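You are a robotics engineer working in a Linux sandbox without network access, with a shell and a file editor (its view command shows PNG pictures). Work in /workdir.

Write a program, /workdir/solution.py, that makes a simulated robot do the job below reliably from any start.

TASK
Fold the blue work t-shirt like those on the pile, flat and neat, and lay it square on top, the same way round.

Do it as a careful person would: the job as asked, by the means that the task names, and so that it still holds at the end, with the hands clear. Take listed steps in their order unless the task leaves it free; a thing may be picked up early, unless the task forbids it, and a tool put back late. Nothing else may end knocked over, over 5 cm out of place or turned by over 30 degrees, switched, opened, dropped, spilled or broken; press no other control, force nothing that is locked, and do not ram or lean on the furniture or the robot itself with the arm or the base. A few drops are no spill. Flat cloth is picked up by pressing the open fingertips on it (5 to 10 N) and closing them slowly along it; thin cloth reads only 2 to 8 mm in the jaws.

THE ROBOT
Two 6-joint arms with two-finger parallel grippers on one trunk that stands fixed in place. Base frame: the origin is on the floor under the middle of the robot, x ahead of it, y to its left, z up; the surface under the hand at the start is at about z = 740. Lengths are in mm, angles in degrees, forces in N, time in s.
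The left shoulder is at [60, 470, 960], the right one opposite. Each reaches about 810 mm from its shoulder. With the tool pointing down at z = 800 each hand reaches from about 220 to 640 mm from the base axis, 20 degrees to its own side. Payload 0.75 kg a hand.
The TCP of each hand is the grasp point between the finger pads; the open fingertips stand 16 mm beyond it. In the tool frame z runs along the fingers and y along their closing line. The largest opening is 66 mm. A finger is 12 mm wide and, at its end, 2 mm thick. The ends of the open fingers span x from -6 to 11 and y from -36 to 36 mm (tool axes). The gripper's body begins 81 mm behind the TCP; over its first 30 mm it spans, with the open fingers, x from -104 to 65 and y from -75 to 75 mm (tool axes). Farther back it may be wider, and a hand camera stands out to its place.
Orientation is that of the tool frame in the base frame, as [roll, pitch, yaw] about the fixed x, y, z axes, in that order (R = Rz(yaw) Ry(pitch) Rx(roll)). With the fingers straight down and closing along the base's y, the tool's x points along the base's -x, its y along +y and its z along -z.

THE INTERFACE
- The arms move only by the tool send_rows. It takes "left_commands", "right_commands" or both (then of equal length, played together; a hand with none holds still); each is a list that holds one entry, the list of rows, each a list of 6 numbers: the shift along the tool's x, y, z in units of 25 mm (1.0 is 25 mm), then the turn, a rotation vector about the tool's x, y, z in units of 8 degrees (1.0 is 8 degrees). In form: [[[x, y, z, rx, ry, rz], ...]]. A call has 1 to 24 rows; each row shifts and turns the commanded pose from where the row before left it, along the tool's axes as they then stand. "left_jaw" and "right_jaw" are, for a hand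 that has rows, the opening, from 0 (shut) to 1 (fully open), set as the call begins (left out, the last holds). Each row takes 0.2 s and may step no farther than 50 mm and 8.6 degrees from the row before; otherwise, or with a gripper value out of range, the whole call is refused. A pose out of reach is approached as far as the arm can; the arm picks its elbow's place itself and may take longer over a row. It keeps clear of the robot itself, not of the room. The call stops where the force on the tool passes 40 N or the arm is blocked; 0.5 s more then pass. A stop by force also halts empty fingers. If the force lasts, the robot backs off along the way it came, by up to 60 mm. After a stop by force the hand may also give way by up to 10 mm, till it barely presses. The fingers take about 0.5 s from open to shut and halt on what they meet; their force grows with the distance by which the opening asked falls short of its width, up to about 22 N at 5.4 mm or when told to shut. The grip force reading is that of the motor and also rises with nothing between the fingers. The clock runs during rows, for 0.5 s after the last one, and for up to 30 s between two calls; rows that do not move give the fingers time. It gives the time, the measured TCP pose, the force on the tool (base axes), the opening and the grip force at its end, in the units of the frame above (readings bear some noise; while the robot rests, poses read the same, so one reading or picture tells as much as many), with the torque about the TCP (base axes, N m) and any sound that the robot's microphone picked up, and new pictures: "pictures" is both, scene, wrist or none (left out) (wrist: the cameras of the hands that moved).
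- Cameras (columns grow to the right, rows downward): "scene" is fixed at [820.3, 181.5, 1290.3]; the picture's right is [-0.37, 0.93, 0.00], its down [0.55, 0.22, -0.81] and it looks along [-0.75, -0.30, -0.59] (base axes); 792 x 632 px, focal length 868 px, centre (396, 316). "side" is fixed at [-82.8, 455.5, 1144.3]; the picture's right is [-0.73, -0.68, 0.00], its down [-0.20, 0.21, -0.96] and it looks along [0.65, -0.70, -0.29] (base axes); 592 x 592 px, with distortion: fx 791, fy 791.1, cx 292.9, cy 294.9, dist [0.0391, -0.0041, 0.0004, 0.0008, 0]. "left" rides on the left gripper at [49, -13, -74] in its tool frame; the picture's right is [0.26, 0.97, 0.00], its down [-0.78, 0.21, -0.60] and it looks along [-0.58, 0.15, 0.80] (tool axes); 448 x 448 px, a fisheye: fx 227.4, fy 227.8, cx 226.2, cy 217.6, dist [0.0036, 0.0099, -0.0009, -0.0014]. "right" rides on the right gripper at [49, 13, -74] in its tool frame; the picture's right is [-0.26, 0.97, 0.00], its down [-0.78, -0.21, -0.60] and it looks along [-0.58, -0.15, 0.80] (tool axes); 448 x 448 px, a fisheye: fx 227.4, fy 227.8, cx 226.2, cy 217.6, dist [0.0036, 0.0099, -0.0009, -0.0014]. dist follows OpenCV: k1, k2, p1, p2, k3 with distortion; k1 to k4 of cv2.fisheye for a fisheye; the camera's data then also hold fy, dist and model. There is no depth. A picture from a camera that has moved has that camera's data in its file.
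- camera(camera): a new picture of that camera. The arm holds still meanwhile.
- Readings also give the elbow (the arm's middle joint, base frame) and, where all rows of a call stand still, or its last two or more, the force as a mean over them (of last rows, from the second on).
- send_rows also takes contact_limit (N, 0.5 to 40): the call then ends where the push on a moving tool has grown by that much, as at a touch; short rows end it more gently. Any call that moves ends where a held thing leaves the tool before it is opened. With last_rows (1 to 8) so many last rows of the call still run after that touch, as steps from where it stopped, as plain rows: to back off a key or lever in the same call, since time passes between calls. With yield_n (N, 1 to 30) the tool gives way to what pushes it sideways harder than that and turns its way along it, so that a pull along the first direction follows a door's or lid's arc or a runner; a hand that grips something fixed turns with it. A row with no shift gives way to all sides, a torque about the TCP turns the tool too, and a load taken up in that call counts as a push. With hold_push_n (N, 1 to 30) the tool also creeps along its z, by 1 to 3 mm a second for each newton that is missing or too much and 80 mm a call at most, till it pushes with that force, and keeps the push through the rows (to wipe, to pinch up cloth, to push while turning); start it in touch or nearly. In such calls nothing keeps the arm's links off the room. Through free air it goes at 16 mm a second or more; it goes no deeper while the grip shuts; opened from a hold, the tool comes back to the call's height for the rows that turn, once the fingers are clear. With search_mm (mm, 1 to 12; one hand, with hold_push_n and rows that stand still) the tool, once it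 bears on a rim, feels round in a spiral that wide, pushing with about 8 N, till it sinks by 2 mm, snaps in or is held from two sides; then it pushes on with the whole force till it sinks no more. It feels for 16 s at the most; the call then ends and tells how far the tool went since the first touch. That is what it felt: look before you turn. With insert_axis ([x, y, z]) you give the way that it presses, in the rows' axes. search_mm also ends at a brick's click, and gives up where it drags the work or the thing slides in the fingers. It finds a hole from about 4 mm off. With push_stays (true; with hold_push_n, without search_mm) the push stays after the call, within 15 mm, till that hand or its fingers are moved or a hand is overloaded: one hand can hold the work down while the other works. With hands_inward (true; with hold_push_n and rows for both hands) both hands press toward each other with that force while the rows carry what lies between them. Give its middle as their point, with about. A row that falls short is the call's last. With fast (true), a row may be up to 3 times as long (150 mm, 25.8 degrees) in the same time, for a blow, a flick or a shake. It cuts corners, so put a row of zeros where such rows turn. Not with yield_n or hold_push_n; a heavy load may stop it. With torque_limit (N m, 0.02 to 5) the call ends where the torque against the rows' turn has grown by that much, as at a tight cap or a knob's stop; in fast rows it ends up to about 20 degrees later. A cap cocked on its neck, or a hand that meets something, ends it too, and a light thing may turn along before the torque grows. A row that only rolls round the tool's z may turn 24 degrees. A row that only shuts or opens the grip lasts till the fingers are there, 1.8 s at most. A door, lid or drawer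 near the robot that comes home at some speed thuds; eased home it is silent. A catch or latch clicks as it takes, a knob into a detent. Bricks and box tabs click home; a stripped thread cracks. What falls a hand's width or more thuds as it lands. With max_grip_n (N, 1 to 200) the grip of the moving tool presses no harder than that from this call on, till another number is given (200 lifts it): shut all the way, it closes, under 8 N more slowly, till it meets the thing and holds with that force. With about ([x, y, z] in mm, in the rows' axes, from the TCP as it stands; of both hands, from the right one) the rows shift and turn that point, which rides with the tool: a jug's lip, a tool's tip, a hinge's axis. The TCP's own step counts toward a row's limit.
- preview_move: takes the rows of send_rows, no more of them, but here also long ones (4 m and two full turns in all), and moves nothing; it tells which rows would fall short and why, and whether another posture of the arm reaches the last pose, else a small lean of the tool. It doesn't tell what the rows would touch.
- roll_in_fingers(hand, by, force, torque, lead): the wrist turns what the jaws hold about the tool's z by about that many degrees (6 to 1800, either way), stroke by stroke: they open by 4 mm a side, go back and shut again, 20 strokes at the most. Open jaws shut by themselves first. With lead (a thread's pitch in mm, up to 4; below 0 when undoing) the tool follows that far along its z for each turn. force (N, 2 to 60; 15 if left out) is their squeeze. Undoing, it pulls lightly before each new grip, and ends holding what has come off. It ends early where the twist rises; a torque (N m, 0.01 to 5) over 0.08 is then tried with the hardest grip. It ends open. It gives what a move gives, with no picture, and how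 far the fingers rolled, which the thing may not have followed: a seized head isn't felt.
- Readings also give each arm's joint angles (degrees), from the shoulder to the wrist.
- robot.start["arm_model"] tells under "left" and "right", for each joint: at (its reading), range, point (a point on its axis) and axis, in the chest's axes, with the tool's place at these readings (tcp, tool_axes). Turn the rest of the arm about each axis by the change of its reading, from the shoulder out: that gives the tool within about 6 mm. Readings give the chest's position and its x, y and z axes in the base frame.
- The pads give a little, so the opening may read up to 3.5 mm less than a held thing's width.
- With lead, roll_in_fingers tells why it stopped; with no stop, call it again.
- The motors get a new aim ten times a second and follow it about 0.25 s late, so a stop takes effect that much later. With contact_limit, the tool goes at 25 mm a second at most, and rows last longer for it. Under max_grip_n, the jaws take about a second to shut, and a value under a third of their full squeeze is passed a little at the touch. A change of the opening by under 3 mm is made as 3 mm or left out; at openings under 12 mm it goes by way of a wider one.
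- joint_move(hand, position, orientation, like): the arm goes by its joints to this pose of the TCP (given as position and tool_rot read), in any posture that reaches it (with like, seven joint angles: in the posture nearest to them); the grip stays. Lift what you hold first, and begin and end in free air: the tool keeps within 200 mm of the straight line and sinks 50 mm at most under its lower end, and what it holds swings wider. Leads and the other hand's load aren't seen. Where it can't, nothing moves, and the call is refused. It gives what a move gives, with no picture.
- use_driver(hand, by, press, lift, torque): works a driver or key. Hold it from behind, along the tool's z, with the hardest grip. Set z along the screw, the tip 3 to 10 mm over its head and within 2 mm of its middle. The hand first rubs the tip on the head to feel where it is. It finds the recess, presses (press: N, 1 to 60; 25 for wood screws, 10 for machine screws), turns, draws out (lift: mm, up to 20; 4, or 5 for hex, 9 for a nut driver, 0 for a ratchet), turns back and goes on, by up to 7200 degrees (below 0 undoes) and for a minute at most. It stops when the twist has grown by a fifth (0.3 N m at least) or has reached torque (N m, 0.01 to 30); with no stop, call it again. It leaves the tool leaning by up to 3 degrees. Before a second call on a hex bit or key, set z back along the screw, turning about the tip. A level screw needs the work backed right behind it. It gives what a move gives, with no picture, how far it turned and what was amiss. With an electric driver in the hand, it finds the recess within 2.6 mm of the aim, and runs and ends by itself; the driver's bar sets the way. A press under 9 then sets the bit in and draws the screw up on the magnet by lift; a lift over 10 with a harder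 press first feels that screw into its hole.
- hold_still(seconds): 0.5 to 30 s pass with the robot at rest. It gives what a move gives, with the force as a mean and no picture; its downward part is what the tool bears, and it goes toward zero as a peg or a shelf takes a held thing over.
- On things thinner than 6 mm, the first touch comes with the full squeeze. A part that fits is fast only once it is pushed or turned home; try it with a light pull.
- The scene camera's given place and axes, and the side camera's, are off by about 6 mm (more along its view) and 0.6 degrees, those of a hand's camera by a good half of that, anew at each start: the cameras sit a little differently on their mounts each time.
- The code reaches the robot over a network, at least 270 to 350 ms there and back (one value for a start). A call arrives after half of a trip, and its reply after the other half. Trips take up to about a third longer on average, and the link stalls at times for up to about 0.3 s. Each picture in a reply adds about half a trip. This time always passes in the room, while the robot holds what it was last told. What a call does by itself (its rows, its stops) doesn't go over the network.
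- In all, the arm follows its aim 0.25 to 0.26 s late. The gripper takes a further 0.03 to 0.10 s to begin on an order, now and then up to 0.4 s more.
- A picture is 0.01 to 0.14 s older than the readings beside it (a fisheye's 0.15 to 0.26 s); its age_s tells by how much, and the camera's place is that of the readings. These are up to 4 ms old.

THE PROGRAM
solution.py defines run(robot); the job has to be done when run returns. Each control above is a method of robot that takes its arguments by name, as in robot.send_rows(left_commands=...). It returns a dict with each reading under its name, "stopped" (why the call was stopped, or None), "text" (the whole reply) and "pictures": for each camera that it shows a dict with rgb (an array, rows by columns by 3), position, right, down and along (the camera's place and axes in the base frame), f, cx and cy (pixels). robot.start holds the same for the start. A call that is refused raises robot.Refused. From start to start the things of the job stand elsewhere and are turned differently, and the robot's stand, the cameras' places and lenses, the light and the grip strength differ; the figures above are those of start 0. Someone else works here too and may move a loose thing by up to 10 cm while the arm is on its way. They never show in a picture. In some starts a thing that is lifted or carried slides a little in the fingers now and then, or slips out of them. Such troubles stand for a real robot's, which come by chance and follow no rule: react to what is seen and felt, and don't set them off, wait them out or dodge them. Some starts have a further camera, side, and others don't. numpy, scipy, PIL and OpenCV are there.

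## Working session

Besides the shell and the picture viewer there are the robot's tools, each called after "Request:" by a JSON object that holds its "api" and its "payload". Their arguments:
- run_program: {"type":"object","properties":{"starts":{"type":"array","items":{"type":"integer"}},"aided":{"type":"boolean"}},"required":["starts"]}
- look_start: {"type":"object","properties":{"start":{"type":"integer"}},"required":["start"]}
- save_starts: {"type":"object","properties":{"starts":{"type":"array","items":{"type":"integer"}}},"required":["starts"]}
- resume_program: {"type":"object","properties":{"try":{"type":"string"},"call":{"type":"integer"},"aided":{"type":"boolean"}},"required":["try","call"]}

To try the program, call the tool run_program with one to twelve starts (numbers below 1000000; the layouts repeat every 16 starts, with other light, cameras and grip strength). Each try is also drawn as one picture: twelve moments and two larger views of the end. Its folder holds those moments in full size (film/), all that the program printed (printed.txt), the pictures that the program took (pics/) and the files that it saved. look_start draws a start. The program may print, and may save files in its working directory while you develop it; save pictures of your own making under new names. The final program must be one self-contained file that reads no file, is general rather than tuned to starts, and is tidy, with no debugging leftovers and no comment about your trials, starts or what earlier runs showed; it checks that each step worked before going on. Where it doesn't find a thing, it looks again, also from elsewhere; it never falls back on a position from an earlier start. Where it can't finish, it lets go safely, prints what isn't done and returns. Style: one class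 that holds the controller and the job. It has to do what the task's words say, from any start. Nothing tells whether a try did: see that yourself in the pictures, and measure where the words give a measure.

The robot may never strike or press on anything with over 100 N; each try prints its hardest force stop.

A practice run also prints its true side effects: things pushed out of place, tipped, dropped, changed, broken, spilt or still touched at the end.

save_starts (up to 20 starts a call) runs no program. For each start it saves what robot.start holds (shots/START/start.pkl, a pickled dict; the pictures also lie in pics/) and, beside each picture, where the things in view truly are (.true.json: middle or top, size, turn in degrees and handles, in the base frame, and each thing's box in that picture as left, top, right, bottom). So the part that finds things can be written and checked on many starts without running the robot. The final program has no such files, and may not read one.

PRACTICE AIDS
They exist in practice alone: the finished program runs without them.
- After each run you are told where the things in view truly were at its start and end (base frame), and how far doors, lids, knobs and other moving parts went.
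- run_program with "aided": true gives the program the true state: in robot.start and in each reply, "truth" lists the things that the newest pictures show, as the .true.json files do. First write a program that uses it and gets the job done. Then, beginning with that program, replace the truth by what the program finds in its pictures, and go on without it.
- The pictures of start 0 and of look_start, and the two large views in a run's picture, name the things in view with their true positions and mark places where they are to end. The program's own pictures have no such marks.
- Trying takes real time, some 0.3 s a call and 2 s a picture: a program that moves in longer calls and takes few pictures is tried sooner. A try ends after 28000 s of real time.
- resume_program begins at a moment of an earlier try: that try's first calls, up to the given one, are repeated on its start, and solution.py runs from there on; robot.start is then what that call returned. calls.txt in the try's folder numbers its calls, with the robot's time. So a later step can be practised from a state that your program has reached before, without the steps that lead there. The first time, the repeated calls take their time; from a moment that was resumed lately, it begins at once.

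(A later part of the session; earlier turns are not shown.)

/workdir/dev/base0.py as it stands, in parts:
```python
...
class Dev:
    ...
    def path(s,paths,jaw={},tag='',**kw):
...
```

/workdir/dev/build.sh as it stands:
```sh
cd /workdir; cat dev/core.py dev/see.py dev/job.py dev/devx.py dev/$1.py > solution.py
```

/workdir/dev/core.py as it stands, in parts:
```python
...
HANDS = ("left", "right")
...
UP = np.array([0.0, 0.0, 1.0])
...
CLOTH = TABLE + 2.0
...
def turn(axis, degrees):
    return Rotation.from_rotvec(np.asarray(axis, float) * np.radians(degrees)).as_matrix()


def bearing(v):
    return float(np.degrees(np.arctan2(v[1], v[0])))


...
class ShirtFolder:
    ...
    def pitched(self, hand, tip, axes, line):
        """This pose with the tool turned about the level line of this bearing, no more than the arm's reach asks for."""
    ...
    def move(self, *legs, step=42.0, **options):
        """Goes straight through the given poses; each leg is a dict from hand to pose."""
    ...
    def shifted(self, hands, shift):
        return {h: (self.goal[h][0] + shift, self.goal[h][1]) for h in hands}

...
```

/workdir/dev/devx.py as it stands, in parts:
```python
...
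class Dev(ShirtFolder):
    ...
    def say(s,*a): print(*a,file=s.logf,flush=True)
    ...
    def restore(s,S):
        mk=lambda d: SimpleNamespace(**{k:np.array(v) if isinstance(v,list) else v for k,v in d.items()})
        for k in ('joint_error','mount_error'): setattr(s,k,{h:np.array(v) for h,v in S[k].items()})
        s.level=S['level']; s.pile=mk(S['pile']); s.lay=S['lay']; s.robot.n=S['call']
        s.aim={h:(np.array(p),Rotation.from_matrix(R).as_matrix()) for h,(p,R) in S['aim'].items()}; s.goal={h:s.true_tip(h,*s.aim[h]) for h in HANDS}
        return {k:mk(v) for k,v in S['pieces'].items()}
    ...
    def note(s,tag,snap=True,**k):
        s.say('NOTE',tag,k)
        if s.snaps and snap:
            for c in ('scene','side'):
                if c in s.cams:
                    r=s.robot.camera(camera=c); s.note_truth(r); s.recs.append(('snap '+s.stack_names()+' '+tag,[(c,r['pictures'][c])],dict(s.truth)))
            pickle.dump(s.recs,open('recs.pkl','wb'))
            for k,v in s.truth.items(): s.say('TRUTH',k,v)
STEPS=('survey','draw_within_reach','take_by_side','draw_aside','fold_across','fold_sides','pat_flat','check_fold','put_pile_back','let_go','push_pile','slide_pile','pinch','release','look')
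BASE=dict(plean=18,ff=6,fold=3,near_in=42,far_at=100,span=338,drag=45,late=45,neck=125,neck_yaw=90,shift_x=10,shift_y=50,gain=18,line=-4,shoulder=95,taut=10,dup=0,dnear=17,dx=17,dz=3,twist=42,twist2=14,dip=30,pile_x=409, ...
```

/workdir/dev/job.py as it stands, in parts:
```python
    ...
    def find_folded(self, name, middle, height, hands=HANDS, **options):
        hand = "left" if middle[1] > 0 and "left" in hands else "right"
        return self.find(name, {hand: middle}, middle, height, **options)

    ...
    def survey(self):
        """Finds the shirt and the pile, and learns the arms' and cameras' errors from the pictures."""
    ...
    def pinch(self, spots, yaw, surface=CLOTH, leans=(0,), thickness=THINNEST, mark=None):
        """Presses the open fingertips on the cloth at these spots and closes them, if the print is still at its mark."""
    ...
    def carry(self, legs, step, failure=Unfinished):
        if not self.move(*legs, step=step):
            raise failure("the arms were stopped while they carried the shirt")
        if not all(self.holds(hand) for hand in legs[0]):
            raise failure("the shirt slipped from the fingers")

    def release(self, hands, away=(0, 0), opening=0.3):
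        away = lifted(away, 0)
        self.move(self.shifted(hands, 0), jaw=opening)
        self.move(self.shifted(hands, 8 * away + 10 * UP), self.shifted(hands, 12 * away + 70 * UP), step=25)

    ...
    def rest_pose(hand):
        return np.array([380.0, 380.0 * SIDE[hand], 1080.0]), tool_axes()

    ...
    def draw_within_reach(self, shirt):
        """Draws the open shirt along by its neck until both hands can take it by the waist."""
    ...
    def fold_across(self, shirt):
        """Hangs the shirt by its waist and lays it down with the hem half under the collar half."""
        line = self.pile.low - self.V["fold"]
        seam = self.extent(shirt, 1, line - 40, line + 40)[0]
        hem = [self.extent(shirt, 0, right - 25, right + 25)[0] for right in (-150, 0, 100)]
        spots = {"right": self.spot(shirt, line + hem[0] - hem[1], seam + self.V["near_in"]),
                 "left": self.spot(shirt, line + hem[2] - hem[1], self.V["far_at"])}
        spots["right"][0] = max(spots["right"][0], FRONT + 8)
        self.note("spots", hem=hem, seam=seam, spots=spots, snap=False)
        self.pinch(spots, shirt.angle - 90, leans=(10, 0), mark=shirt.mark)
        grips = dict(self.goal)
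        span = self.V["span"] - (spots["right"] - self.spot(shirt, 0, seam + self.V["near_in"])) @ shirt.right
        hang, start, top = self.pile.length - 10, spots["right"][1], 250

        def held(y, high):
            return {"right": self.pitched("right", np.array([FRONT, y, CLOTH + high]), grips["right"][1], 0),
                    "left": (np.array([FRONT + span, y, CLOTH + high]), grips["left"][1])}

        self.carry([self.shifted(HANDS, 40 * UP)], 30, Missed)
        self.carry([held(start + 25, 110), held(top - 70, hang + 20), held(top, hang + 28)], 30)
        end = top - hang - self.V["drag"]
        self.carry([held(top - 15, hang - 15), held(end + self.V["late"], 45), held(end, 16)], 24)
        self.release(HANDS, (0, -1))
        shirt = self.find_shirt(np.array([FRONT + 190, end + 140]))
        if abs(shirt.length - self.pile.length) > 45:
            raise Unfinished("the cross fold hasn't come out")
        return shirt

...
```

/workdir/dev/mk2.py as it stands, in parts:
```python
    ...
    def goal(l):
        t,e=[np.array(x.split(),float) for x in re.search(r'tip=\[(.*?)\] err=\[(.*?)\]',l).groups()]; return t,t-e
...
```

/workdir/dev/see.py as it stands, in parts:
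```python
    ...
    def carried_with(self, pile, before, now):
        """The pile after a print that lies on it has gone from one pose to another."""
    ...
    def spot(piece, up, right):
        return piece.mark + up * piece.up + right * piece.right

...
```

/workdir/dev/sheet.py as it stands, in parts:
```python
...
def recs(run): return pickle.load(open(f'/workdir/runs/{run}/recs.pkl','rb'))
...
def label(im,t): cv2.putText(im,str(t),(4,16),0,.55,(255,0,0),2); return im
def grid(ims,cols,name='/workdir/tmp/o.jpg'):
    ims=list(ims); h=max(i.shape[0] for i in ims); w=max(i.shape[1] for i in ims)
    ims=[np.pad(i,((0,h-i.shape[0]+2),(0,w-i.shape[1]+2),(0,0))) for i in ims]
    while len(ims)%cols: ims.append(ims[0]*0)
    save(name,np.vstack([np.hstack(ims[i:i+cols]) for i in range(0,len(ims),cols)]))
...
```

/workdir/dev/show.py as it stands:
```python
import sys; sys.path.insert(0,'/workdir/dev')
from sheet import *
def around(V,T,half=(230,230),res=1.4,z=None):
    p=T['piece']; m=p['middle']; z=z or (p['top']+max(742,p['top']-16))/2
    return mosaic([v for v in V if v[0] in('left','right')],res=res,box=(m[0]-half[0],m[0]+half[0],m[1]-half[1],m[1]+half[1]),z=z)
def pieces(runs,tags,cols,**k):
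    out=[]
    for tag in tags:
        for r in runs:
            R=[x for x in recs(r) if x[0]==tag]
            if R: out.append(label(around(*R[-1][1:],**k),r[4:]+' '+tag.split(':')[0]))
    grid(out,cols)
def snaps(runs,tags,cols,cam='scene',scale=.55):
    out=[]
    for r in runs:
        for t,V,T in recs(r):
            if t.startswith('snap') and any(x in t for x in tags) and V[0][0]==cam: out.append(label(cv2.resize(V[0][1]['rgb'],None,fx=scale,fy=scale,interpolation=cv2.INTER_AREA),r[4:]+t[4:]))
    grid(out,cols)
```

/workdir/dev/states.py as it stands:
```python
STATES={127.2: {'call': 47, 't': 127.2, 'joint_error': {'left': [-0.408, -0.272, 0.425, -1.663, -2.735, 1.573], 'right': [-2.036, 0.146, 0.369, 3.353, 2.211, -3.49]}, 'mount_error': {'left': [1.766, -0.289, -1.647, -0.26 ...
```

```bash
cd /workdir; cat > dev/resume.py <<'E'
def resumed(robot):
    d=Dev(robot); d.V=dict(BASE)
    t=min(STATES,key=lambda k:abs(k-robot.start['clock'])+min(np.linalg.norm(np.array(STATES[k]['aim']['right'][0])-robot.start['right_position']),50)/10); S=STATES[t]
    last=d.restore(S)['last']; d.cams={'scene','side'} if d.lay in (4,8,12,13) else {'scene'}
    d.pile=d.carried_with(d.pile,d.pile,last); d.topmost=last
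    hold=SimpleNamespace(**S['hold']); hold.start=np.array(hold.start); hold.axes={'left':turn(UP,-hold.angle)@d.goal['left'][1]}
    d.say('resumed',d.lay,t,robot.start['clock'],d.pile.middle,d.pile.angle)
    return d,hold
E
cat > dev/r1.py <<'E'
def run(robot):
    s,hold=resumed(robot); self=s
    self.pinch({"right": hold.start}, hold.angle, CLOTH + 3, leans=(25, 17, 9), thickness=4.5)
    hold.axes["right"] = turn(UP, -hold.angle) @ self.goal["right"][1]
    hold.span += self.V["taut"]
    pile = self.pile
    up = (pile.low + pile.high) / 2 - hold.middle + self.V["dup"]
    def held(start, angle, height):
        return {h: self.pitched(h, *pose, angle) for h, pose in self.held(hold, start, angle, height).items()}
    def above(right, height, twist):
        return held(self.spot(pile, up, right), pile.angle + bearing((hold.span, twist)), pile.top + 8 + height)
    near, far, wide = pile.sides[0] + self.V["dnear"], pile.sides[1] + self.V["dx"], pile.width + self.V["dz"]
    tw, tw2, dip = self.V["twist"], self.V["twist2"], self.V["dip"]
    self.carry([held(hold.start + [15, 0], hold.angle, CLOTH + 70), held(hold.start + [15, -20], hold.angle - 5, CLOTH + 330)],32); s.note('1 half up')
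    self.carry([held(hold.start + [0, -60], (hold.angle + pile.angle) / 2, CLOTH + 500)],32); s.note('2 up')
    self.carry([above(far - 210, wide + 205, tw2)], 32); s.note('3 turned')
    self.move(above(far-160,wide+205,tw2),above(far-210,wide+205,tw2),above(far-160,wide+205,tw2),above(far-210,wide+205,tw2),step=48,hold=4); s.note('4 shaken')
    self.carry([above(far - 184, wide + 175, tw2), above(far-90, wide+86, (tw+tw2)/2)],22); s.note('5 flap')
    self.carry([above(far, wide, tw), above(far, wide - dip, tw)], 22); s.note('6 turning')
    self.carry([above(far - 110, wide - 110 - dip / 3, (tw + tw2) / 2)],22); s.note('7 mid')
    self.carry([above(near + 30, 42, tw2), above(near, 18, tw2)], 22); s.note('8 laid')
    self.release(HANDS, -pile.right)
    self.move(self.shifted(["left"], 80 * UP), {"left": self.rest_pose("left")})
    self.find_folded("unpatted shirt", self.pile.mark, self.pile.top + 22, doubt=8)
E
cat > dev/buildr.sh <<'E'
cd /workdir; cat dev/core.py dev/see.py dev/job.py dev/devx.py dev/states.py dev/resume.py dev/$1.py > solution.py; python3 -m py_compile solution.py
E
sh dev/buildr.sh r1
```

```text
(no output)
```

Request:
{"api": "resume_program", "payload": {"try": "019_start8", "call": 64, "aided": true}}

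```text
start 8: the program ran to its end; ended at 231 s after 37 calls; force stops 0; side effects: shirt pile was pushed out of place; picture: runs/020_start8/film.png
truly, at the start (base frame, mm): blue work t-shirt middle [438.0, 56.0, 744.0], its own corners (two of the hem, then the upper outer ends) [[238.0, -314.0, 742.0], [605.0, -302.0, 742.0], [695.0, 250.0, 742.0], [211.0, 228.0, 658.0]], the middle of its top edge [445.0, 366.0, 742.0], 78% lying open; folded blue t-shirt middle [461.0, -492.0, 769.0], turned -90.0 degrees; folded blue t-shirt middle [455.0, -486.0, 750.0], turned -92.0 degrees
truly, at the end (base frame, mm): blue work t-shirt middle [400.0, -26.0, 793.0], its own corners (two of the hem, then the upper outer ends) [[552.0, 26.0, 781.0], [507.0, -37.0, 781.0], [446.0, 7.0, 781.0], [457.0, -85.0, 791.0]], the middle of its top edge [582.0, -19.0, 781.0], 28% lying open; folded blue t-shirt middle [423.0, -31.0, 769.0], turned -89.0 degrees; folded blue t-shirt middle [415.0, -39.0, 750.0], turned -91.0 degrees
```

```bash
ls /workdir/runs | tail -3
```

```text
019_start7
019_start8
020_start8
```

```bash
cd /workdir; cat > /tmp/v.py <<'E'
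import sys; sys.path.insert(0,'/workdir/dev')
from show import *
r=sys.argv[1]
out=[]
for cam in ('side','scene'):
  for t,V,T in recs(r):
    if t.startswith('snap') and V[0][0]==cam:
        im=V[0][1]['rgb']; 
        if cam=='scene': im=im[:,100:732]
        out.append(label(cv2.resize(im,(400,400),interpolation=cv2.INTER_AREA),t[5:]))
grid(out,4)
E
python3 /tmp/v.py 020_start8; python3 dev/tab3.py 020 8 2>&1 | tail -3; grep -A1 NOTE runs/020_start8/log.txt | cut -c1-420
```

```text
    print('==',run,[l[2:] for l in L if l.startswith('V ')][0][:0])
                   ~~~~~~~~~~~~~~~~~~~~~~~~~~~~~~~~~~~~~~~~^^^
IndexError: list index out of range
NOTE 1 half up {}
TRUTH shirt {'centre': [352.0, 257.0, 914.0], 'corners': [[420.0, 108.0, 751.0], [398.0, 452.0, 876.0], [335.0, 418.0, 1040.0], [279.0, 116.0, 1054.0]], 'top_z': 1089.0, 'own_corners': [[342.0, 416.0, 992.0], [410.0, 334.0, 743.0], [445.0, 296.0, 741.0], [316.0, 338.0, 871.0]], 'lies_open': 0.14, 'neck': [384.0, 436.0, 953.0], 't': 188.6}
--
NOTE 2 up {}
TRUTH shirt {'centre': [391.0, 183.0, 1074.0], 'corners': [[316.0, 55.0, 894.0], [551.0, 316.0, 1056.0], [551.0, 316.0, 1056.0], [239.0, 120.0, 1171.0]], 'top_z': 1265.0, 'own_corners': [[494.0, 286.0, 1164.0], [456.0, 273.0, 873.0], [448.0, 209.0, 777.0], [417.0, 234.0, 1045.0]], 'lies_open': 0.08, 'neck': [530.0, 302.0, 1133.0], 't': 194.4}
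--
NOTE 3 turned {}
TRUTH shirt {'centre': [398.0, 28.0, 1103.0], 'corners': [[260.0, -24.0, 926.0], [606.0, 17.0, 1083.0], [562.0, 63.0, 1273.0], [240.0, 72.0, 1192.0]], 'top_z': 1279.0, 'own_corners': [[543.0, 36.0, 1185.0], [501.0, 59.0, 902.0], [453.0, 20.0, 806.0], [451.0, 46.0, 1068.0]], 'lies_open': 0.08, 'neck': [583.0, 19.0, 1160.0], 't': 198.1}
--
NOTE 4 shaken {}
TRUTH shirt {'centre': [391.0, 22.0, 1103.0], 'corners': [[244.0, -35.0, 936.0], [598.0, 9.0, 1068.0], [606.0, 18.0, 1223.0], [242.0, 70.0, 1202.0]], 'top_z': 1287.0, 'own_corners': [[544.0, 27.0, 1171.0], [485.0, 57.0, 894.0], [426.0, 10.0, 803.0], [441.0, 41.0, 1063.0]], 'lies_open': 0.08, 'neck': [582.0, 12.0, 1146.0], 't': 202.6}
--
NOTE 5 flap {}
TRUTH shirt {'centre': [398.0, -85.0, 986.0], 'corners': [[275.0, -161.0, 811.0], [604.0, -101.0, 963.0], [562.0, -42.0, 1152.0], [240.0, -61.0, 1062.0]], 'top_z': 1170.0, 'own_corners': [[544.0, -71.0, 1062.0], [499.0, -41.0, 786.0], [446.0, 2.0, 788.0], [458.0, -71.0, 945.0]], 'lies_open': 0.09, 'neck': [582.0, -96.0, 1039.0], 't': 206.1}
--
NOTE 6 turning {}
TRUTH shirt {'centre': [396.0, -156.0, 895.0], 'corners': [[303.0, -221.0, 853.0], [600.0, -150.0, 997.0], [419.0, 7.0, 786.0], [234.0, -163.0, 963.0]], 'top_z': 1060.0, 'own_corners': [[539.0, -148.0, 945.0], [506.0, -46.0, 788.0], [446.0, 2.0, 788.0], [448.0, -156.0, 830.0]], 'lies_open': 0.14, 'neck': [576.0, -152.0, 920.0], 't': 209.7}
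--
NOTE 7 mid {}
TRUTH shirt {'centre': [394.0, -108.0, 837.0], 'corners': [[243.0, -183.0, 820.0], [561.0, -203.0, 755.0], [593.0, -52.0, 882.0], [237.0, -52.0, 863.0]], 'top_z': 971.0, 'own_corners': [[541.0, -63.0, 843.0], [507.0, -48.0, 788.0], [446.0, 2.0, 788.0], [436.0, -146.0, 788.0]], 'lies_open': 0.18, 'neck': [573.0, -102.0, 822.0], 't': 212.8}
--
NOTE 8 laid {}
TRUTH shirt {'centre': [400.0, -26.0, 794.0], 'corners': [[266.0, -153.0, 782.0], [554.0, -176.0, 794.0], [578.0, 91.0, 796.0], [242.0, 90.0, 791.0]], 'top_z': 844.0, 'own_corners': [[552.0, 26.0, 781.0], [508.0, -37.0, 781.0], [446.0, 7.0, 781.0], [457.0, -85.0, 791.0]], 'lies_open': 0.27, 'neck': [582.0, -18.0, 781.0], 't': 216.9}
```

View /workdir/tmp/o.jpg

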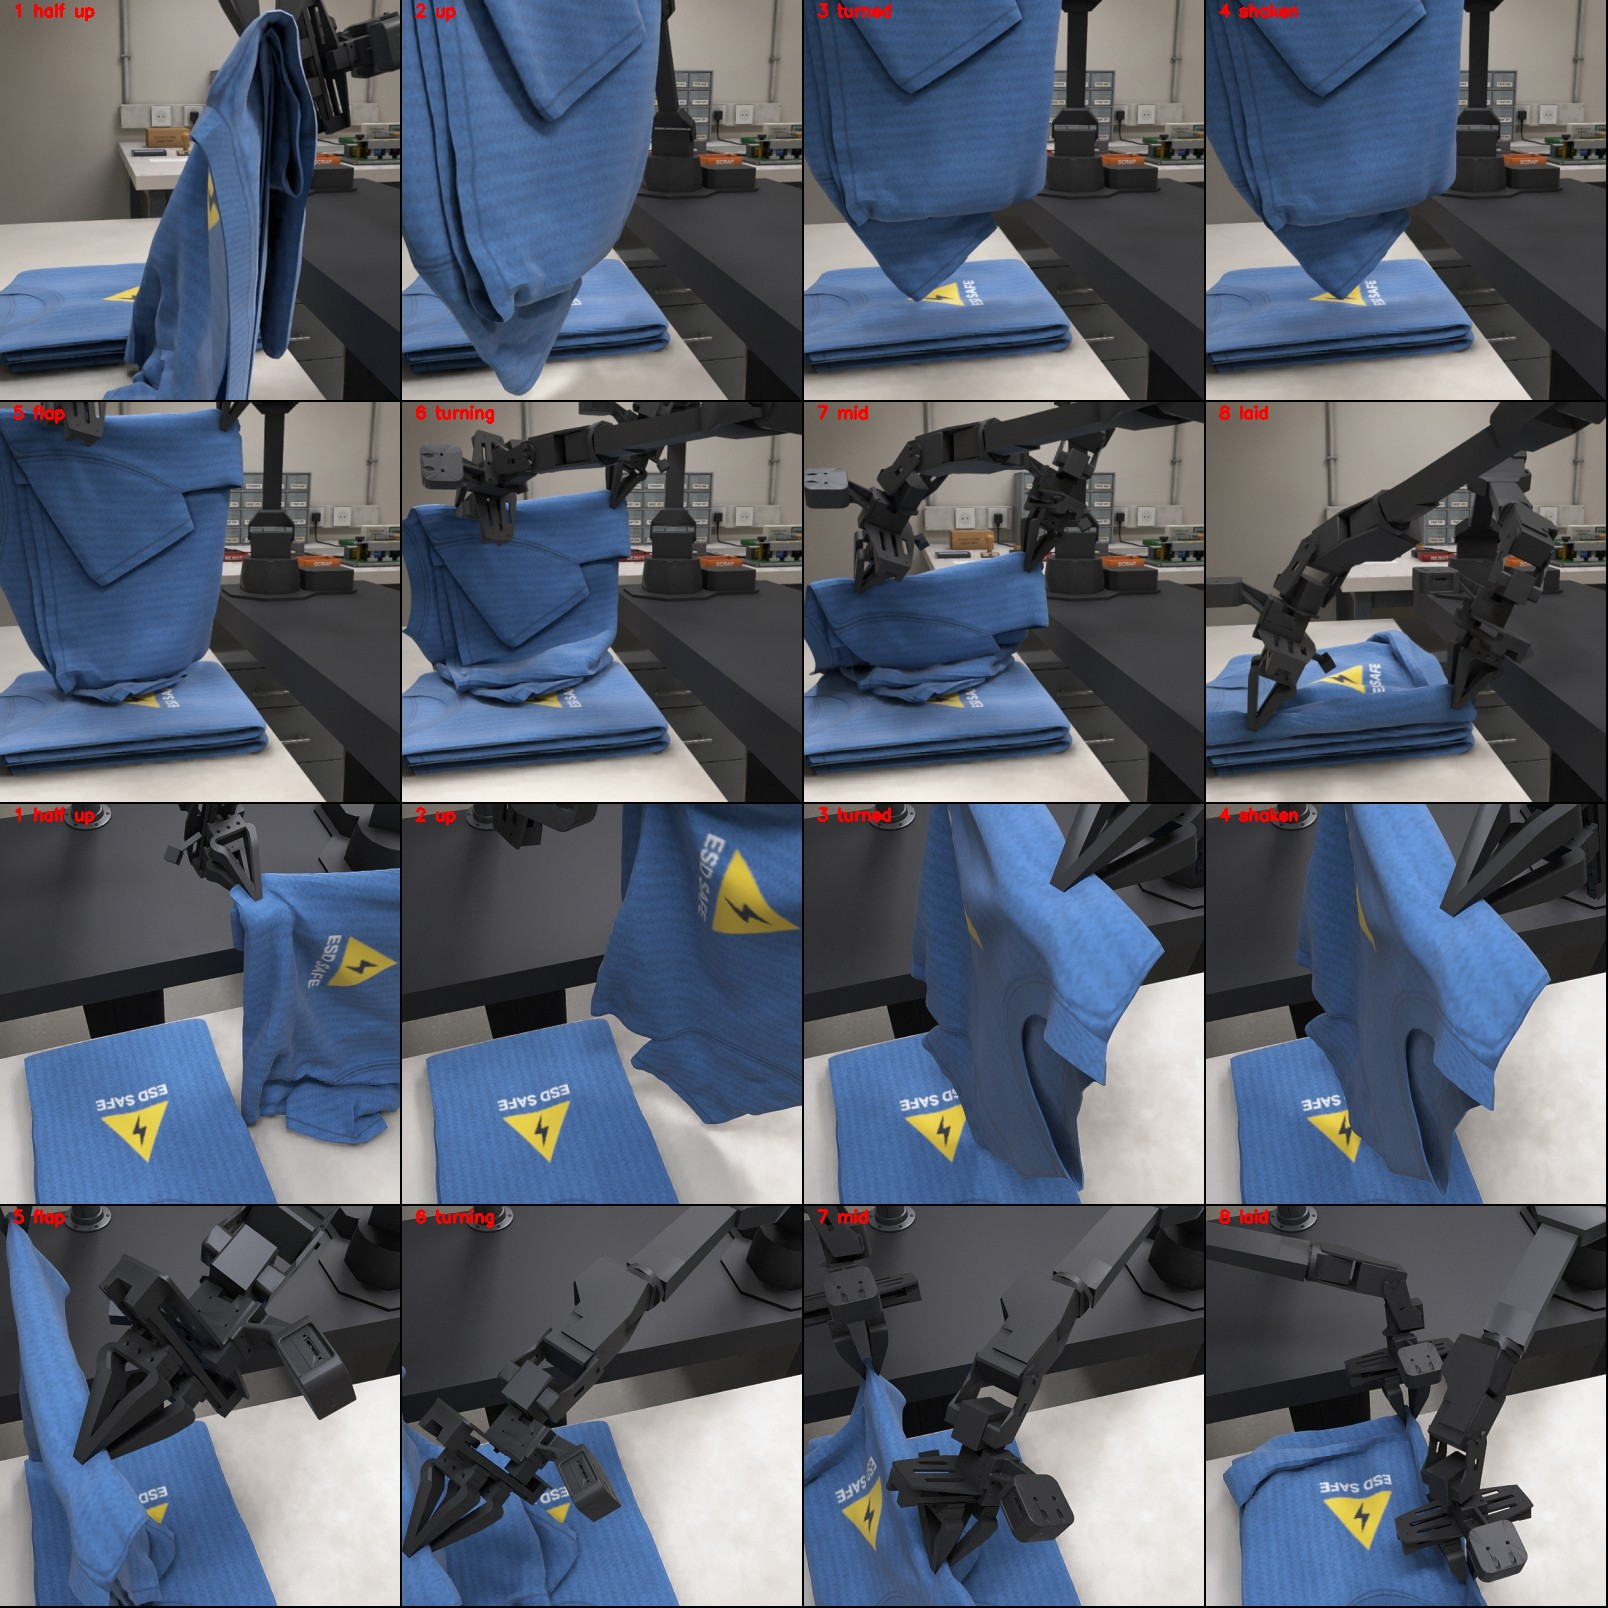

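```bash
cd /workdir; cp dev/job.py dev/job_x6.py; python3 - <<'E'
s=open('dev/job.py').read()
old=s[s.index('        end = top - hang - self.V["drag"]'):s.index('        self.release(HANDS, (0, -1))')]
new='''        end, high = self.V["end_y"], self.V["drag_at"]
        self.note("hung", snap=self.V["snap"])
        self.carry([held(top - self.V["lead"], high)], 24); self.note("lowered", snap=self.V["snap"])
        self.carry([held(end + high - self.V["spare"], high)], 24); self.note("dragged", snap=self.V["snap"])
        self.carry([held(end, 16)], 24)
'''
s=s.replace(old,new); open('dev/job.py','w').write(s)
s=open('dev/devx.py').read()
s=s.replace("drag=45,late=45,","end_y=-140,drag_at=290,lead=25,spare=16,snap=False,"); open('dev/devx.py','w').write(s)
E
cat > dev/e14.py <<'E'
def run(robot):
    d=Dev(robot); d.V=dict(BASE,snap=True)
    h,e={13:(295,-140),12:(295,-110),8:(270,-140),4:(270,-110),0:(315,-140),7:(240,-140),1:(240,-110),5:(290,-90)}[d.lay]
    d.V.update(drag_at=h,end_y=e,lead=max(10,(330-h)*.6)); d.say('V',d.V)
    d.fold_across(d.draw_within_reach(d.survey()))
E
sh dev/build.sh e14; python3 dev/fake.py 13 2>&1 | tail -3
```

```text
calls 20 clock 49
```

Request:
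{"api": "run_program", "payload": {"starts": [13,8,12,4,0,7,1,5], "aided": true}}

```text
start 13: the program ran to its end; ended at 67 s after 30 calls; force stops 0; side effects: none; picture: runs/021_start13/film.png
truly, at the start (base frame, mm): blue work t-shirt middle [438.0, 106.0, 744.0], its own corners (two of the hem, then the upper outer ends) [[238.0, -264.0, 742.0], [605.0, -251.0, 742.0], [694.0, 300.0, 742.0], [211.0, 278.0, 658.0]], the middle of its top edge [445.0, 416.0, 742.0], 78% lying open
truly, at the end (base frame, mm): blue work t-shirt middle [443.0, 18.0, 748.0], its own corners (two of the hem, then the upper outer ends) [[211.0, 98.0, 714.0], [649.0, 134.0, 744.0], [651.0, 103.0, 743.0], [208.0, 78.0, 731.0]], the middle of its top edge [455.0, 214.0, 742.0], 47% lying open; folded blue t-shirt middle [447.0, -428.0, 769.0], turned -88.0 degrees; folded blue t-shirt middle [441.0, -423.0, 750.0], turned -91.0 degrees

start 8: the program ran to its end; ended at 93 s after 41 calls; force stops 0; side effects: none; picture: runs/021_start8/film.png
truly, at the start (base frame, mm): blue work t-shirt middle [438.0, 56.0, 744.0], its own corners (two of the hem, then the upper outer ends) [[238.0, -314.0, 742.0], [605.0, -302.0, 742.0], [695.0, 250.0, 742.0], [211.0, 228.0, 658.0]], the middle of its top edge [445.0, 366.0, 742.0], 78% lying open; folded blue t-shirt middle [461.0, -492.0, 769.0], turned -90.0 degrees; folded blue t-shirt middle [455.0, -486.0, 750.0], turned -92.0 degrees
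truly, at the end (base frame, mm): blue work t-shirt middle [431.0, 23.0, 746.0], its own corners (two of the hem, then the upper outer ends) [[209.0, 143.0, 715.0], [665.0, 157.0, 742.0], [612.0, 119.0, 746.0], [212.0, 18.0, 625.0]], the middle of its top edge [414.0, 204.0, 744.0], 43% lying open; folded blue t-shirt middle [461.0, -492.0, 769.0], turned -90.0 degrees

start 12: the program ran to its end; ended at 92 s after 41 calls; force stops 0; side effects: none; picture: runs/021_start12/film.png
truly, at the start (base frame, mm): blue work t-shirt middle [438.0, 56.0, 744.0], its own corners (two of the hem, then the upper outer ends) [[238.0, -314.0, 742.0], [605.0, -302.0, 742.0], [695.0, 250.0, 742.0], [211.0, 228.0, 658.0]], the middle of its top edge [445.0, 366.0, 742.0], 78% lying open; folded blue t-shirt middle [551.0, -494.0, 769.0], turned -88.0 degrees; folded blue t-shirt middle [545.0, -489.0, 750.0], turned -90.0 degrees
truly, at the end (base frame, mm): blue work t-shirt middle [440.0, 48.0, 746.0], its own corners (two of the hem, then the upper outer ends) [[211.0, 168.0, 712.0], [623.0, 168.0, 741.0], [662.0, 109.0, 741.0], [219.0, 97.0, 696.0]], the middle of its top edge [441.0, 236.0, 742.0], 46% lying open

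start 4: the program ran to its end; ended at 93 s after 42 calls; force stops 0; side effects: none; picture: runs/021_start4/film.png
truly, at the start (base frame, mm): blue work t-shirt middle [438.0, 6.0, 744.0], its own corners (two of the hem, then the upper outer ends) [[238.0, -364.0, 742.0], [605.0, -352.0, 742.0], [695.0, 200.0, 742.0], [211.0, 178.0, 658.0]], the middle of its top edge [445.0, 316.0, 742.0], 78% lying open; folded blue t-shirt middle [513.0, -540.0, 769.0], turned -90.0 degrees; folded blue t-shirt middle [507.0, -534.0, 750.0], turned -93.0 degrees
truly, at the end (base frame, mm): blue work t-shirt middle [426.0, 48.0, 744.0], its own corners (two of the hem, then the upper outer ends) [[210.0, 151.0, 702.0], [637.0, 172.0, 741.0], [669.0, 140.0, 741.0], [200.0, 65.0, 622.0]], the middle of its top edge [416.0, 239.0, 742.0], 45% lying open

start 0: the program ran to its end; ended at 95 s after 42 calls; force stops 0; side effects: none; picture: runs/021_start0/film.png
truly, at the start (base frame, mm): blue work t-shirt middle [438.0, 6.0, 744.0], its own corners (two of the hem, then the upper outer ends) [[238.0, -364.0, 742.0], [605.0, -352.0, 742.0], [695.0, 200.0, 742.0], [211.0, 178.0, 658.0]], the middle of its top edge [445.0, 316.0, 742.0], 78% lying open
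truly, at the end (base frame, mm): blue work t-shirt middle [439.0, 16.0, 747.0], its own corners (two of the hem, then the upper outer ends) [[218.0, 151.0, 714.0], [580.0, 151.0, 741.0], [651.0, 60.0, 741.0], [219.0, 27.0, 643.0]], the middle of its top edge [438.0, 193.0, 745.0], 44% lying open

start 7: the program ran to its end; ended at 96 s after 43 calls; force stops 0; side effects: none; picture: runs/021_start7/film.png
truly, at the start (base frame, mm): blue work t-shirt middle [438.0, -44.0, 744.0], its own corners (two of the hem, then the upper outer ends) [[238.0, -414.0, 742.0], [605.0, -402.0, 742.0], [695.0, 150.0, 742.0], [211.0, 128.0, 658.0]], the middle of its top edge [445.0, 266.0, 742.0], 78% lying open
truly, at the end (base frame, mm): blue work t-shirt middle [434.0, 12.0, 748.0], its own corners (two of the hem, then the upper outer ends) [[206.0, 149.0, 716.0], [610.0, 159.0, 742.0], [621.0, 26.0, 741.0], [217.0, 53.0, 703.0]], the middle of its top edge [434.0, 193.0, 742.0], 43% lying open

start 1: the program ran to its end; ended at 97 s after 42 calls; force stops 0; side effects: none; picture: runs/021_start1/film.png
truly, at the start (base frame, mm): blue work t-shirt middle [438.0, -94.0, 744.0], its own corners (two of the hem, then the upper outer ends) [[238.0, -464.0, 742.0], [605.0, -451.0, 742.0], [694.0, 100.0, 742.0], [211.0, 78.0, 658.0]], the middle of its top edge [445.0, 216.0, 742.0], 78% lying open
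truly, at the end (base frame, mm): blue work t-shirt middle [434.0, 42.0, 745.0], its own corners (two of the hem, then the upper outer ends) [[210.0, 175.0, 735.0], [571.0, 165.0, 741.0], [644.0, 106.0, 741.0], [213.0, 63.0, 631.0]], the middle of its top edge [429.0, 226.0, 742.0], 45% lying open

start 5: the program ran to its end; ended at 93 s after 42 calls; force stops 0; side effects: none; picture: runs/021_start5/film.png
truly, at the start (base frame, mm): blue work t-shirt middle [438.0, -94.0, 744.0], its own corners (two of the hem, then the upper outer ends) [[238.0, -464.0, 742.0], [605.0, -452.0, 742.0], [695.0, 100.0, 742.0], [211.0, 78.0, 658.0]], the middle of its top edge [445.0, 216.0, 742.0], 78% lying open; folded blue t-shirt middle [516.0, -625.0, 769.0], turned -90.0 degrees; folded blue t-shirt middle [510.0, -619.0, 750.0], turned -92.0 degrees
truly, at the end (base frame, mm): blue work t-shirt middle [449.0, 54.0, 748.0], its own corners (two of the hem, then the upper outer ends) [[209.0, 188.0, 734.0], [651.0, 150.0, 742.0], [664.0, 122.0, 741.0], [219.0, 100.0, 709.0]], the middle of its top edge [452.0, 231.0, 746.0], 44% lying open
```

```bash
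cd /workdir; cat > dev/tab4.py <<'E'
import sys,re,ast,numpy as np
np.set_printoptions(precision=0,suppress=True,linewidth=220)
for run in sys.argv[2:]:
    L=[l.rstrip() for l in open(f'/workdir/runs/{sys.argv[1]}_start{run}/log.txt',errors='ignore')]
    print('==',run); tip={}
    for i,l in enumerate(L):
        if ' tip=' in l: tip[l.split()[3]]=np.array(re.search(r'tip=\[(.*?)\]',l).group(1).split(),float)
        T={x.split()[1]:ast.literal_eval(x[x.index('{'):]) for x in L[i+1:i+4] if x.startswith('TRUTH')} if i+1<len(L) and L[i+1].startswith('TRUTH') else {}
        if l.startswith('NOTE') and 'shirt' in T:
            print(f'  {l[5:13]:8s} r',tip['r'],'l',tip['l'],'hem',*[np.array(p) for p in T['shirt']['own_corners'][:2]],'neck',np.array(T['shirt']['neck']))
        if l.startswith('FOUND fold_across') and 'shirt' in T:
            m=np.array([float(v) for v in re.search(r'mark=\[(.*?)\]',l).group(1).split()]); a=np.radians(float(re.search(r'tri=(\S+)',l).group(1)))
            R=np.array([[np.cos(a),np.sin(a)],[np.sin(a),-np.cos(a)]]); f=lambda p:R@(np.array(p[:2])-m)
            low=float(re.search(r'low=(\S+)',l).group(1))
            print('   H hem',*[f(p) for p in T['shirt']['own_corners'][:2]],'neck',f(T['shirt']['neck']),'low',low,'ideal',469+2*low,'tri',np.degrees(a).round(1),'mark',m,'top',T['shirt']['top_z'])
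E
python3 dev/tab4.py 021 13 12 8 4 0 7 1 5;  cat > /tmp/v.py <<'E'
import sys; sys.path.insert(0,'/workdir/dev')
from show import *
runs=[sys.argv[1]+'_start%s'%k for k in sys.argv[2:]]
pieces(runs,['fold_across:shirt'],4,half=(300,260),res=1.3)
E
python3 /tmp/v.py 021 13 12 8 4 0 7 1 5; cp tmp/o.jpg tmp/o1.jpg; python3 - <<'E'
import sys; sys.path.insert(0,'/workdir/dev')
from show import *
out=[]
for r in ('021_start13','021_start8','021_start4'):
  for t,V,T in recs(r):
    if t.startswith('snap'):
        im=V[0][1]['rgb']
        if V[0][0]=='scene': im=im[:,100:732]
        out.append(label(cv2.resize(im,(280,280),interpolation=cv2.INTER_AREA),r[9:]+t[16:]))
grid(out,6)
E
```

```text
== 13
  hung {}  r [ 264.  247. 1113.] l [ 604.  249. 1103.] hem [193. 239. 829.] [647. 235. 798.] neck [456. 247. 774.]
  lowered  r [ 264.  229. 1037.] l [ 600.  230. 1035.] hem [200. 197. 752.] [632. 206. 742.] neck [459. 274. 742.]
  dragged  r [ 263.  140. 1019.] l [ 597.  139. 1035.] hem [205. 124. 738.] [644. 142. 742.] neck [478. 233. 742.]
   H hem [  84. -242.] [109. 197.] neck [194.   5.] low -168.0 ideal 133.0 tri 91.5 mark [455.  20.] top 795.0
== 12
  hung {}  r [ 262.  248. 1113.] l [ 603.  250. 1101.] hem [185. 234. 827.] [649. 200. 793.] neck [434. 248. 780.]
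  lowered  r [ 263.  229. 1036.] l [ 598.  230. 1034.] hem [190. 201. 748.] [630. 194. 742.] neck [443. 266. 742.]
  dragged  r [ 261.  170. 1012.] l [ 597.  171. 1034.] hem [201. 201. 734.] [625. 177. 741.] neck [460. 260. 742.]
   H hem [ 133. -229.] [115. 183.] neck [191.   4.] low -147.0 ideal 175.0 tri 92.5 mark [445.  45.] top 787.0
== 8
  hung {}  r [ 265.  250. 1111.] l [ 604.  249. 1101.] hem [209. 258. 805.] [666. 232. 796.] neck [425. 251. 770.]
  lowered  r [ 267.  215. 1013.] l [ 600.  214. 1017.] hem [221. 202. 742.] [664. 184. 743.] neck [441. 242. 751.]
  dragged  r [262. 116. 996.] l [ 600.  114. 1010.] hem [226. 197. 742.] [678. 146. 742.] neck [447. 225. 749.]
   H hem [ 148. -218.] [111. 237.] neck [186.  -8.] low -138.0 ideal 193.0 tri 96.4 mark [442.  20.] top 796.0
== 4
  hung {}  r [ 264.  249. 1109.] l [ 602.  250. 1101.] hem [182. 225. 823.] [639. 217. 798.] neck [421. 254. 769.]
  lowered  r [ 266.  214. 1011.] l [ 599.  214. 1016.] hem [203. 201. 727.] [636. 194. 741.] neck [426. 272. 742.]
  dragged  r [262. 148. 995.] l [ 597.  143. 1011.] hem [195. 185. 727.] [639. 171. 741.] neck [434. 263. 742.]
   H hem [ 121. -220.] [104. 207.] neck [191.  -7.] low -159.0 ideal 151.0 tri 95.1 mark [440.  50.] top 791.0
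== 0
  hung {}  r [ 266.  249. 1115.] l [ 604.  248. 1107.] hem [181. 236. 819.] [592. 202. 783.] neck [428. 260. 793.]
  lowered  r [ 266.  239. 1053.] l [ 600.  238. 1058.] hem [191. 215. 754.] [585. 213. 741.] neck [439. 257. 744.]
  dragged  r [ 262.  162. 1034.] l [ 597.  158. 1056.] hem [202. 161. 735.] [583. 159. 742.] neck [451. 197. 744.]
   H hem [ 173. -220.] [138. 140.] neck [193.   3.] low -130.0 ideal 209.0 tri 95.5 mark [454.   0.] top 797.0
== 7
  hung {}  r [ 266.  250. 1105.] l [ 603.  251. 1096.] hem [195. 221. 807.] [608. 217. 783.] neck [436. 231. 780.]
  lowered  r [266. 194. 979.] l [600. 196. 986.] hem [216. 222. 735.] [602. 230. 742.] neck [450. 251. 742.]
  dragged  r [263.  86. 968.] l [597.  84. 983.] hem [211. 194. 737.] [616. 182. 742.] neck [455. 220. 742.]
   H hem [ 150. -229.] [138. 175.] neck [182.   1.] low -134.0 ideal 201.0 tri 93.0 mark [443.  12.] top 792.0
== 1
  hung {}  r [ 266.  250. 1108.] l [ 604.  251. 1100.] hem [208. 251. 802.] [583. 233. 785.] neck [429. 263. 770.]
  lowered  r [266. 196. 982.] l [599. 195. 986.] hem [222. 225. 741.] [581. 212. 741.] neck [441. 259. 748.]
  dragged  r [264. 114. 964.] l [598. 114. 981.] hem [225. 228. 742.] [579. 206. 741.] neck [443. 260. 746.]
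   H hem [ 153. -226.] [115. 133.] neck [187.  -4.] low -148.0 ideal 173.0 tri 94.4 mark [447.  40.] top 791.0
== 5
  hung {}  r [ 263.  248. 1108.] l [ 604.  250. 1104.] hem [215. 232. 805.] [635. 179. 802.] neck [445. 226. 780.]
  lowered  r [ 266.  226. 1032.] l [ 601.  227. 1022.] hem [222. 200. 742.] [644. 166. 742.] neck [438. 239. 750.]
  dragged  r [ 262.  187. 1007.] l [ 597.  183. 1030.] hem [225. 203. 742.] [646. 158. 742.] neck [459. 243. 751.]
   H hem [ 150. -239.] [101. 201.] neck [187.   5.] low -134.0 ideal 201.0 tri 91.5 mark [452.  44.] top 785.0
```

View /workdir/tmp/o1.jpg

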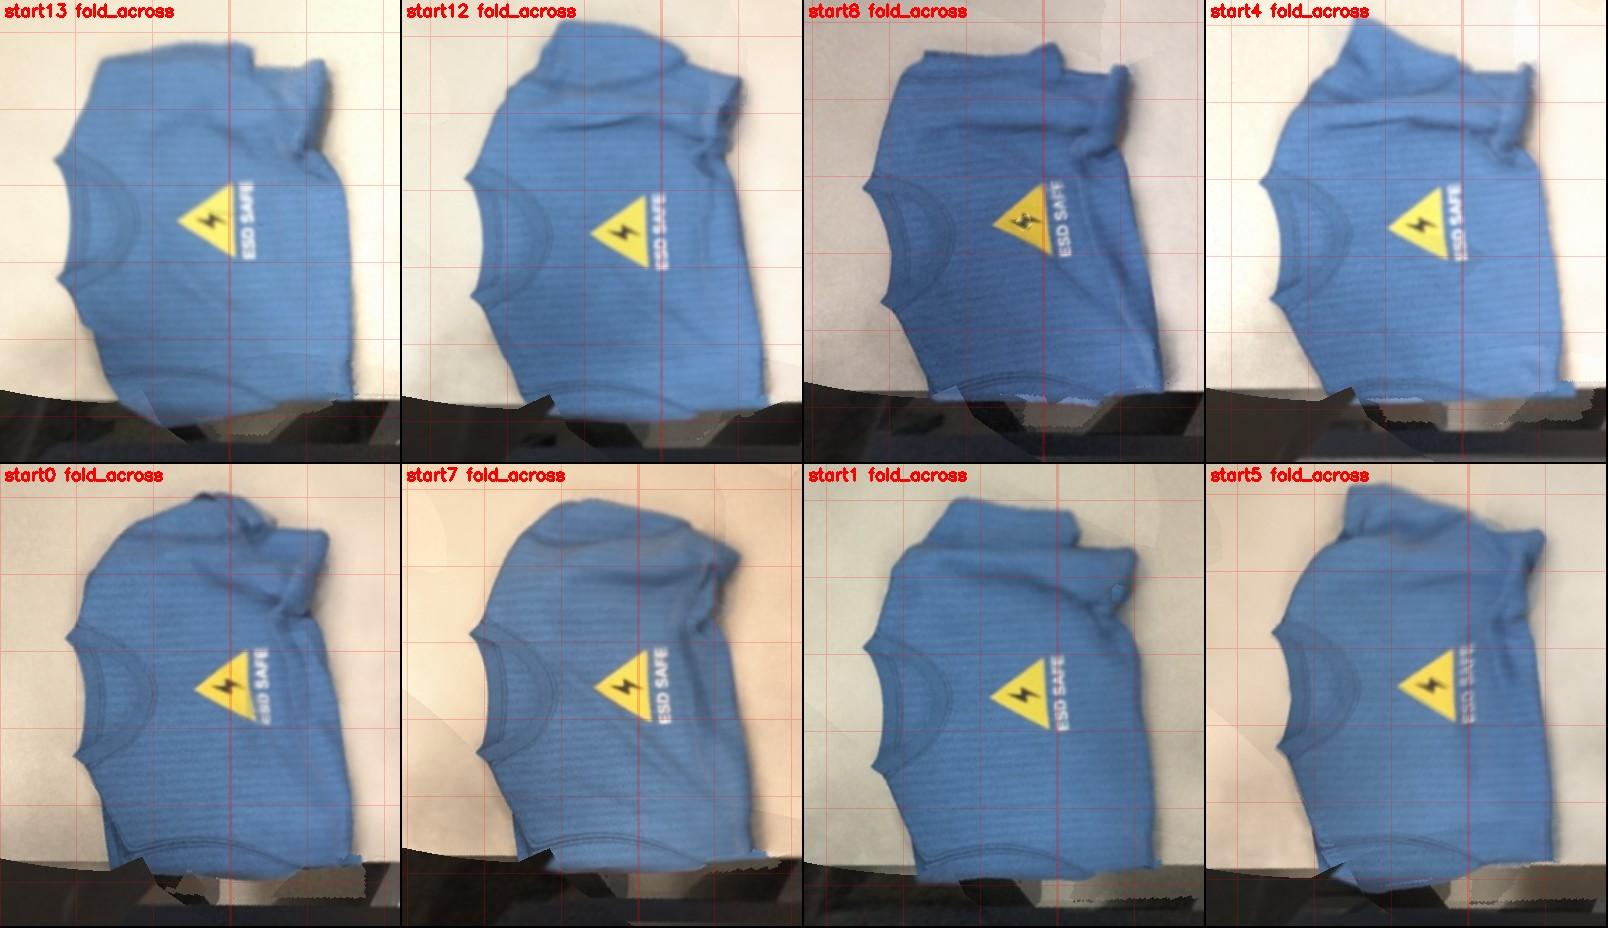

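View /workdir/tmp/o.jpg

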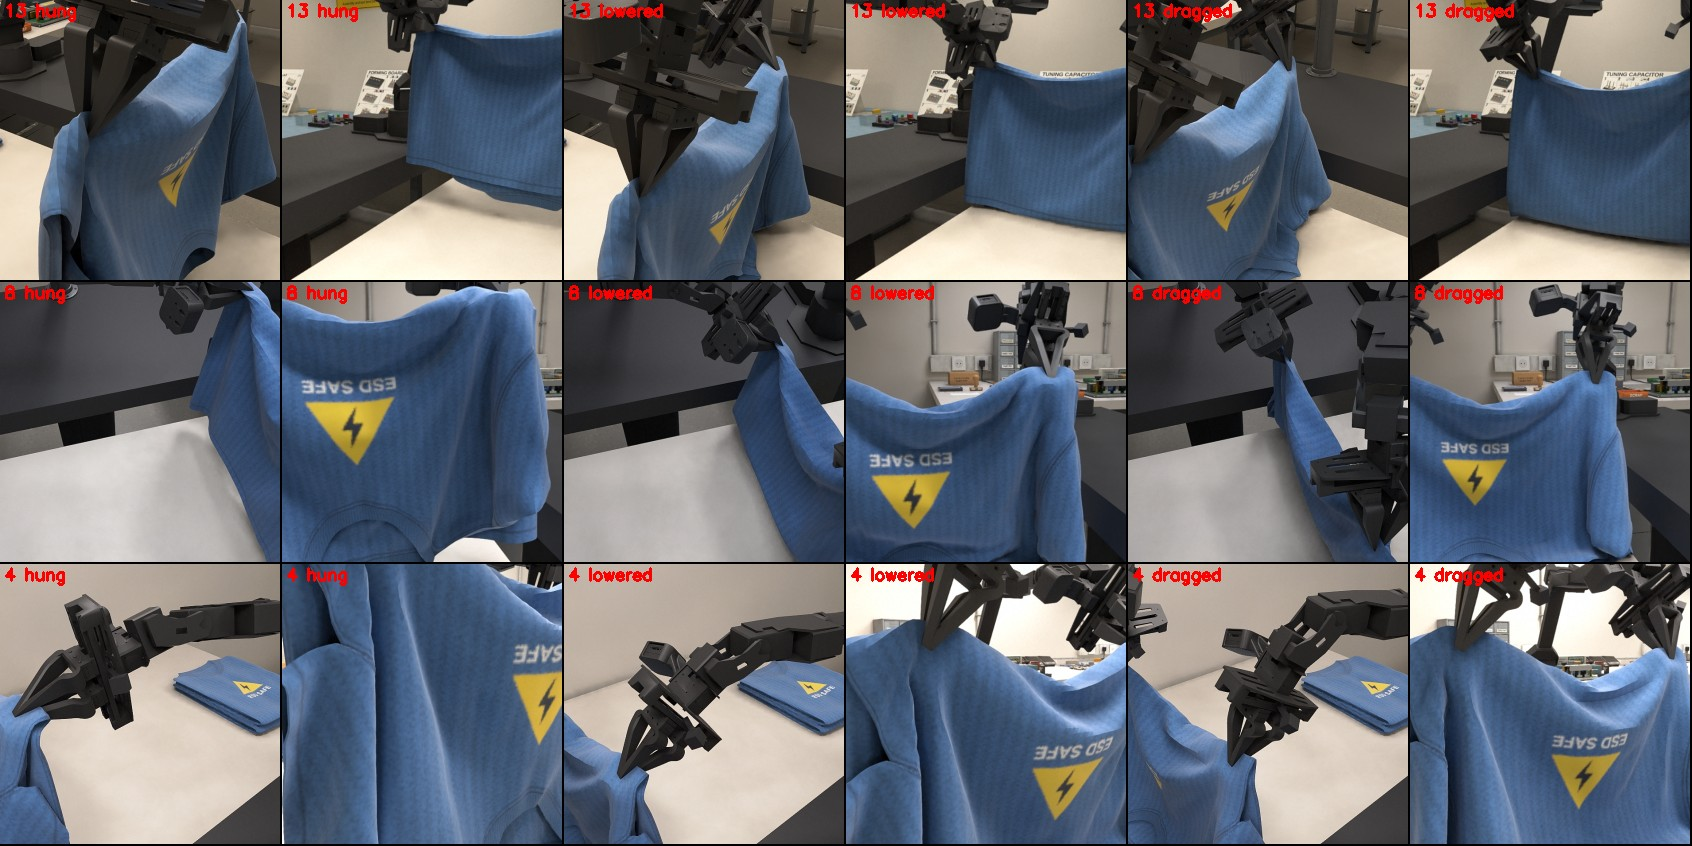

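```bash
cd /workdir; cat > dev/r2.py <<'E'
def run(robot):
    s,hold=resumed(robot); self=s
    self.pinch({"right": hold.start}, hold.angle, CLOTH + 3, leans=(25, 17, 9), thickness=4.5)
    hold.axes["right"] = turn(UP, -hold.angle) @ self.goal["right"][1]
    pile = self.pile
    up = (pile.low + pile.high) / 2 - hold.middle + self.V["dup"]
    def held(start, angle, height):
        return {h: self.pitched(h, *pose, angle) for h, pose in self.held(hold, start, angle, height).items()}
    def above(right, height, twist):
        return held(self.spot(pile, up, right), pile.angle + bearing((hold.span, twist)), pile.top + 8 + height)
    near, far, wide = pile.sides[0] + self.V["dnear"], pile.sides[1] + self.V["dx"], pile.width + self.V["dz"]
    self.carry([held(hold.start + [15, 0], hold.angle, CLOTH + 70), held(hold.start + [15, -20], hold.angle - 5, CLOTH + 330),held(hold.start + [0, -60], (hold.angle + pile.angle) / 2, CLOTH + 500),above(far - 210, wide + 205, 0)], 32)
    P=above(far - 210, wide + 205, 0)
    def pose(tag,dl=(0,0,0),dr=(0,0,0),rr=np.eye(3),rl=np.eye(3)):
        s.move({'left':(P['left'][0]+dl,rl@P['left'][1]),'right':(P['right'][0]+dr,rr@P['right'][1])},hold=2); s.note(tag)
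    X,Y,Z=np.eye(3)
    pose('base')
    pose('yaw-25',rr=turn(Z,-25)); pose('yaw+25',rr=turn(Z,25))
    pose('pitchY+20',rr=turn(Y,20)); pose('pitchY-20',rr=turn(Y,-20))
    pose('rollX+20',rr=turn(X,20))
    pose('right-40',dr=(3,0,-40)); pose('left-40',dl=(-3,0,-40))
    pose('taut-20',dl=(-20,0,0)); pose('taut15',dl=(15,0,0)); pose('taut30',dl=(30,0,0)); pose('taut45',dl=(45,0,0))
E
sh dev/buildr.sh r2
```

```text
(no output)
```

Request:
{"api": "resume_program", "payload": {"try": "019_start8", "call": 64, "aided": true}}

```text
start 8: the program ran to its end; ended at 227 s after 44 calls; force stops 0; side effects: shirt pile was pushed out of place; shirt is still touched; picture: runs/022_start8/film.png
truly, at the start (base frame, mm): blue work t-shirt middle [438.0, 56.0, 744.0], its own corners (two of the hem, then the upper outer ends) [[238.0, -314.0, 742.0], [605.0, -302.0, 742.0], [695.0, 250.0, 742.0], [211.0, 228.0, 658.0]], the middle of its top edge [445.0, 366.0, 742.0], 78% lying open; folded blue t-shirt middle [461.0, -492.0, 769.0], turned -90.0 degrees; folded blue t-shirt middle [455.0, -486.0, 750.0], turned -92.0 degrees
truly, at the end (base frame, mm): blue work t-shirt middle [416.0, 7.0, 1110.0], its own corners (two of the hem, then the upper outer ends) [[564.0, 4.0, 1187.0], [524.0, 21.0, 906.0], [470.0, -19.0, 815.0], [469.0, 20.0, 1074.0]], the middle of its top edge [602.0, -15.0, 1166.0], 8% lying open
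```

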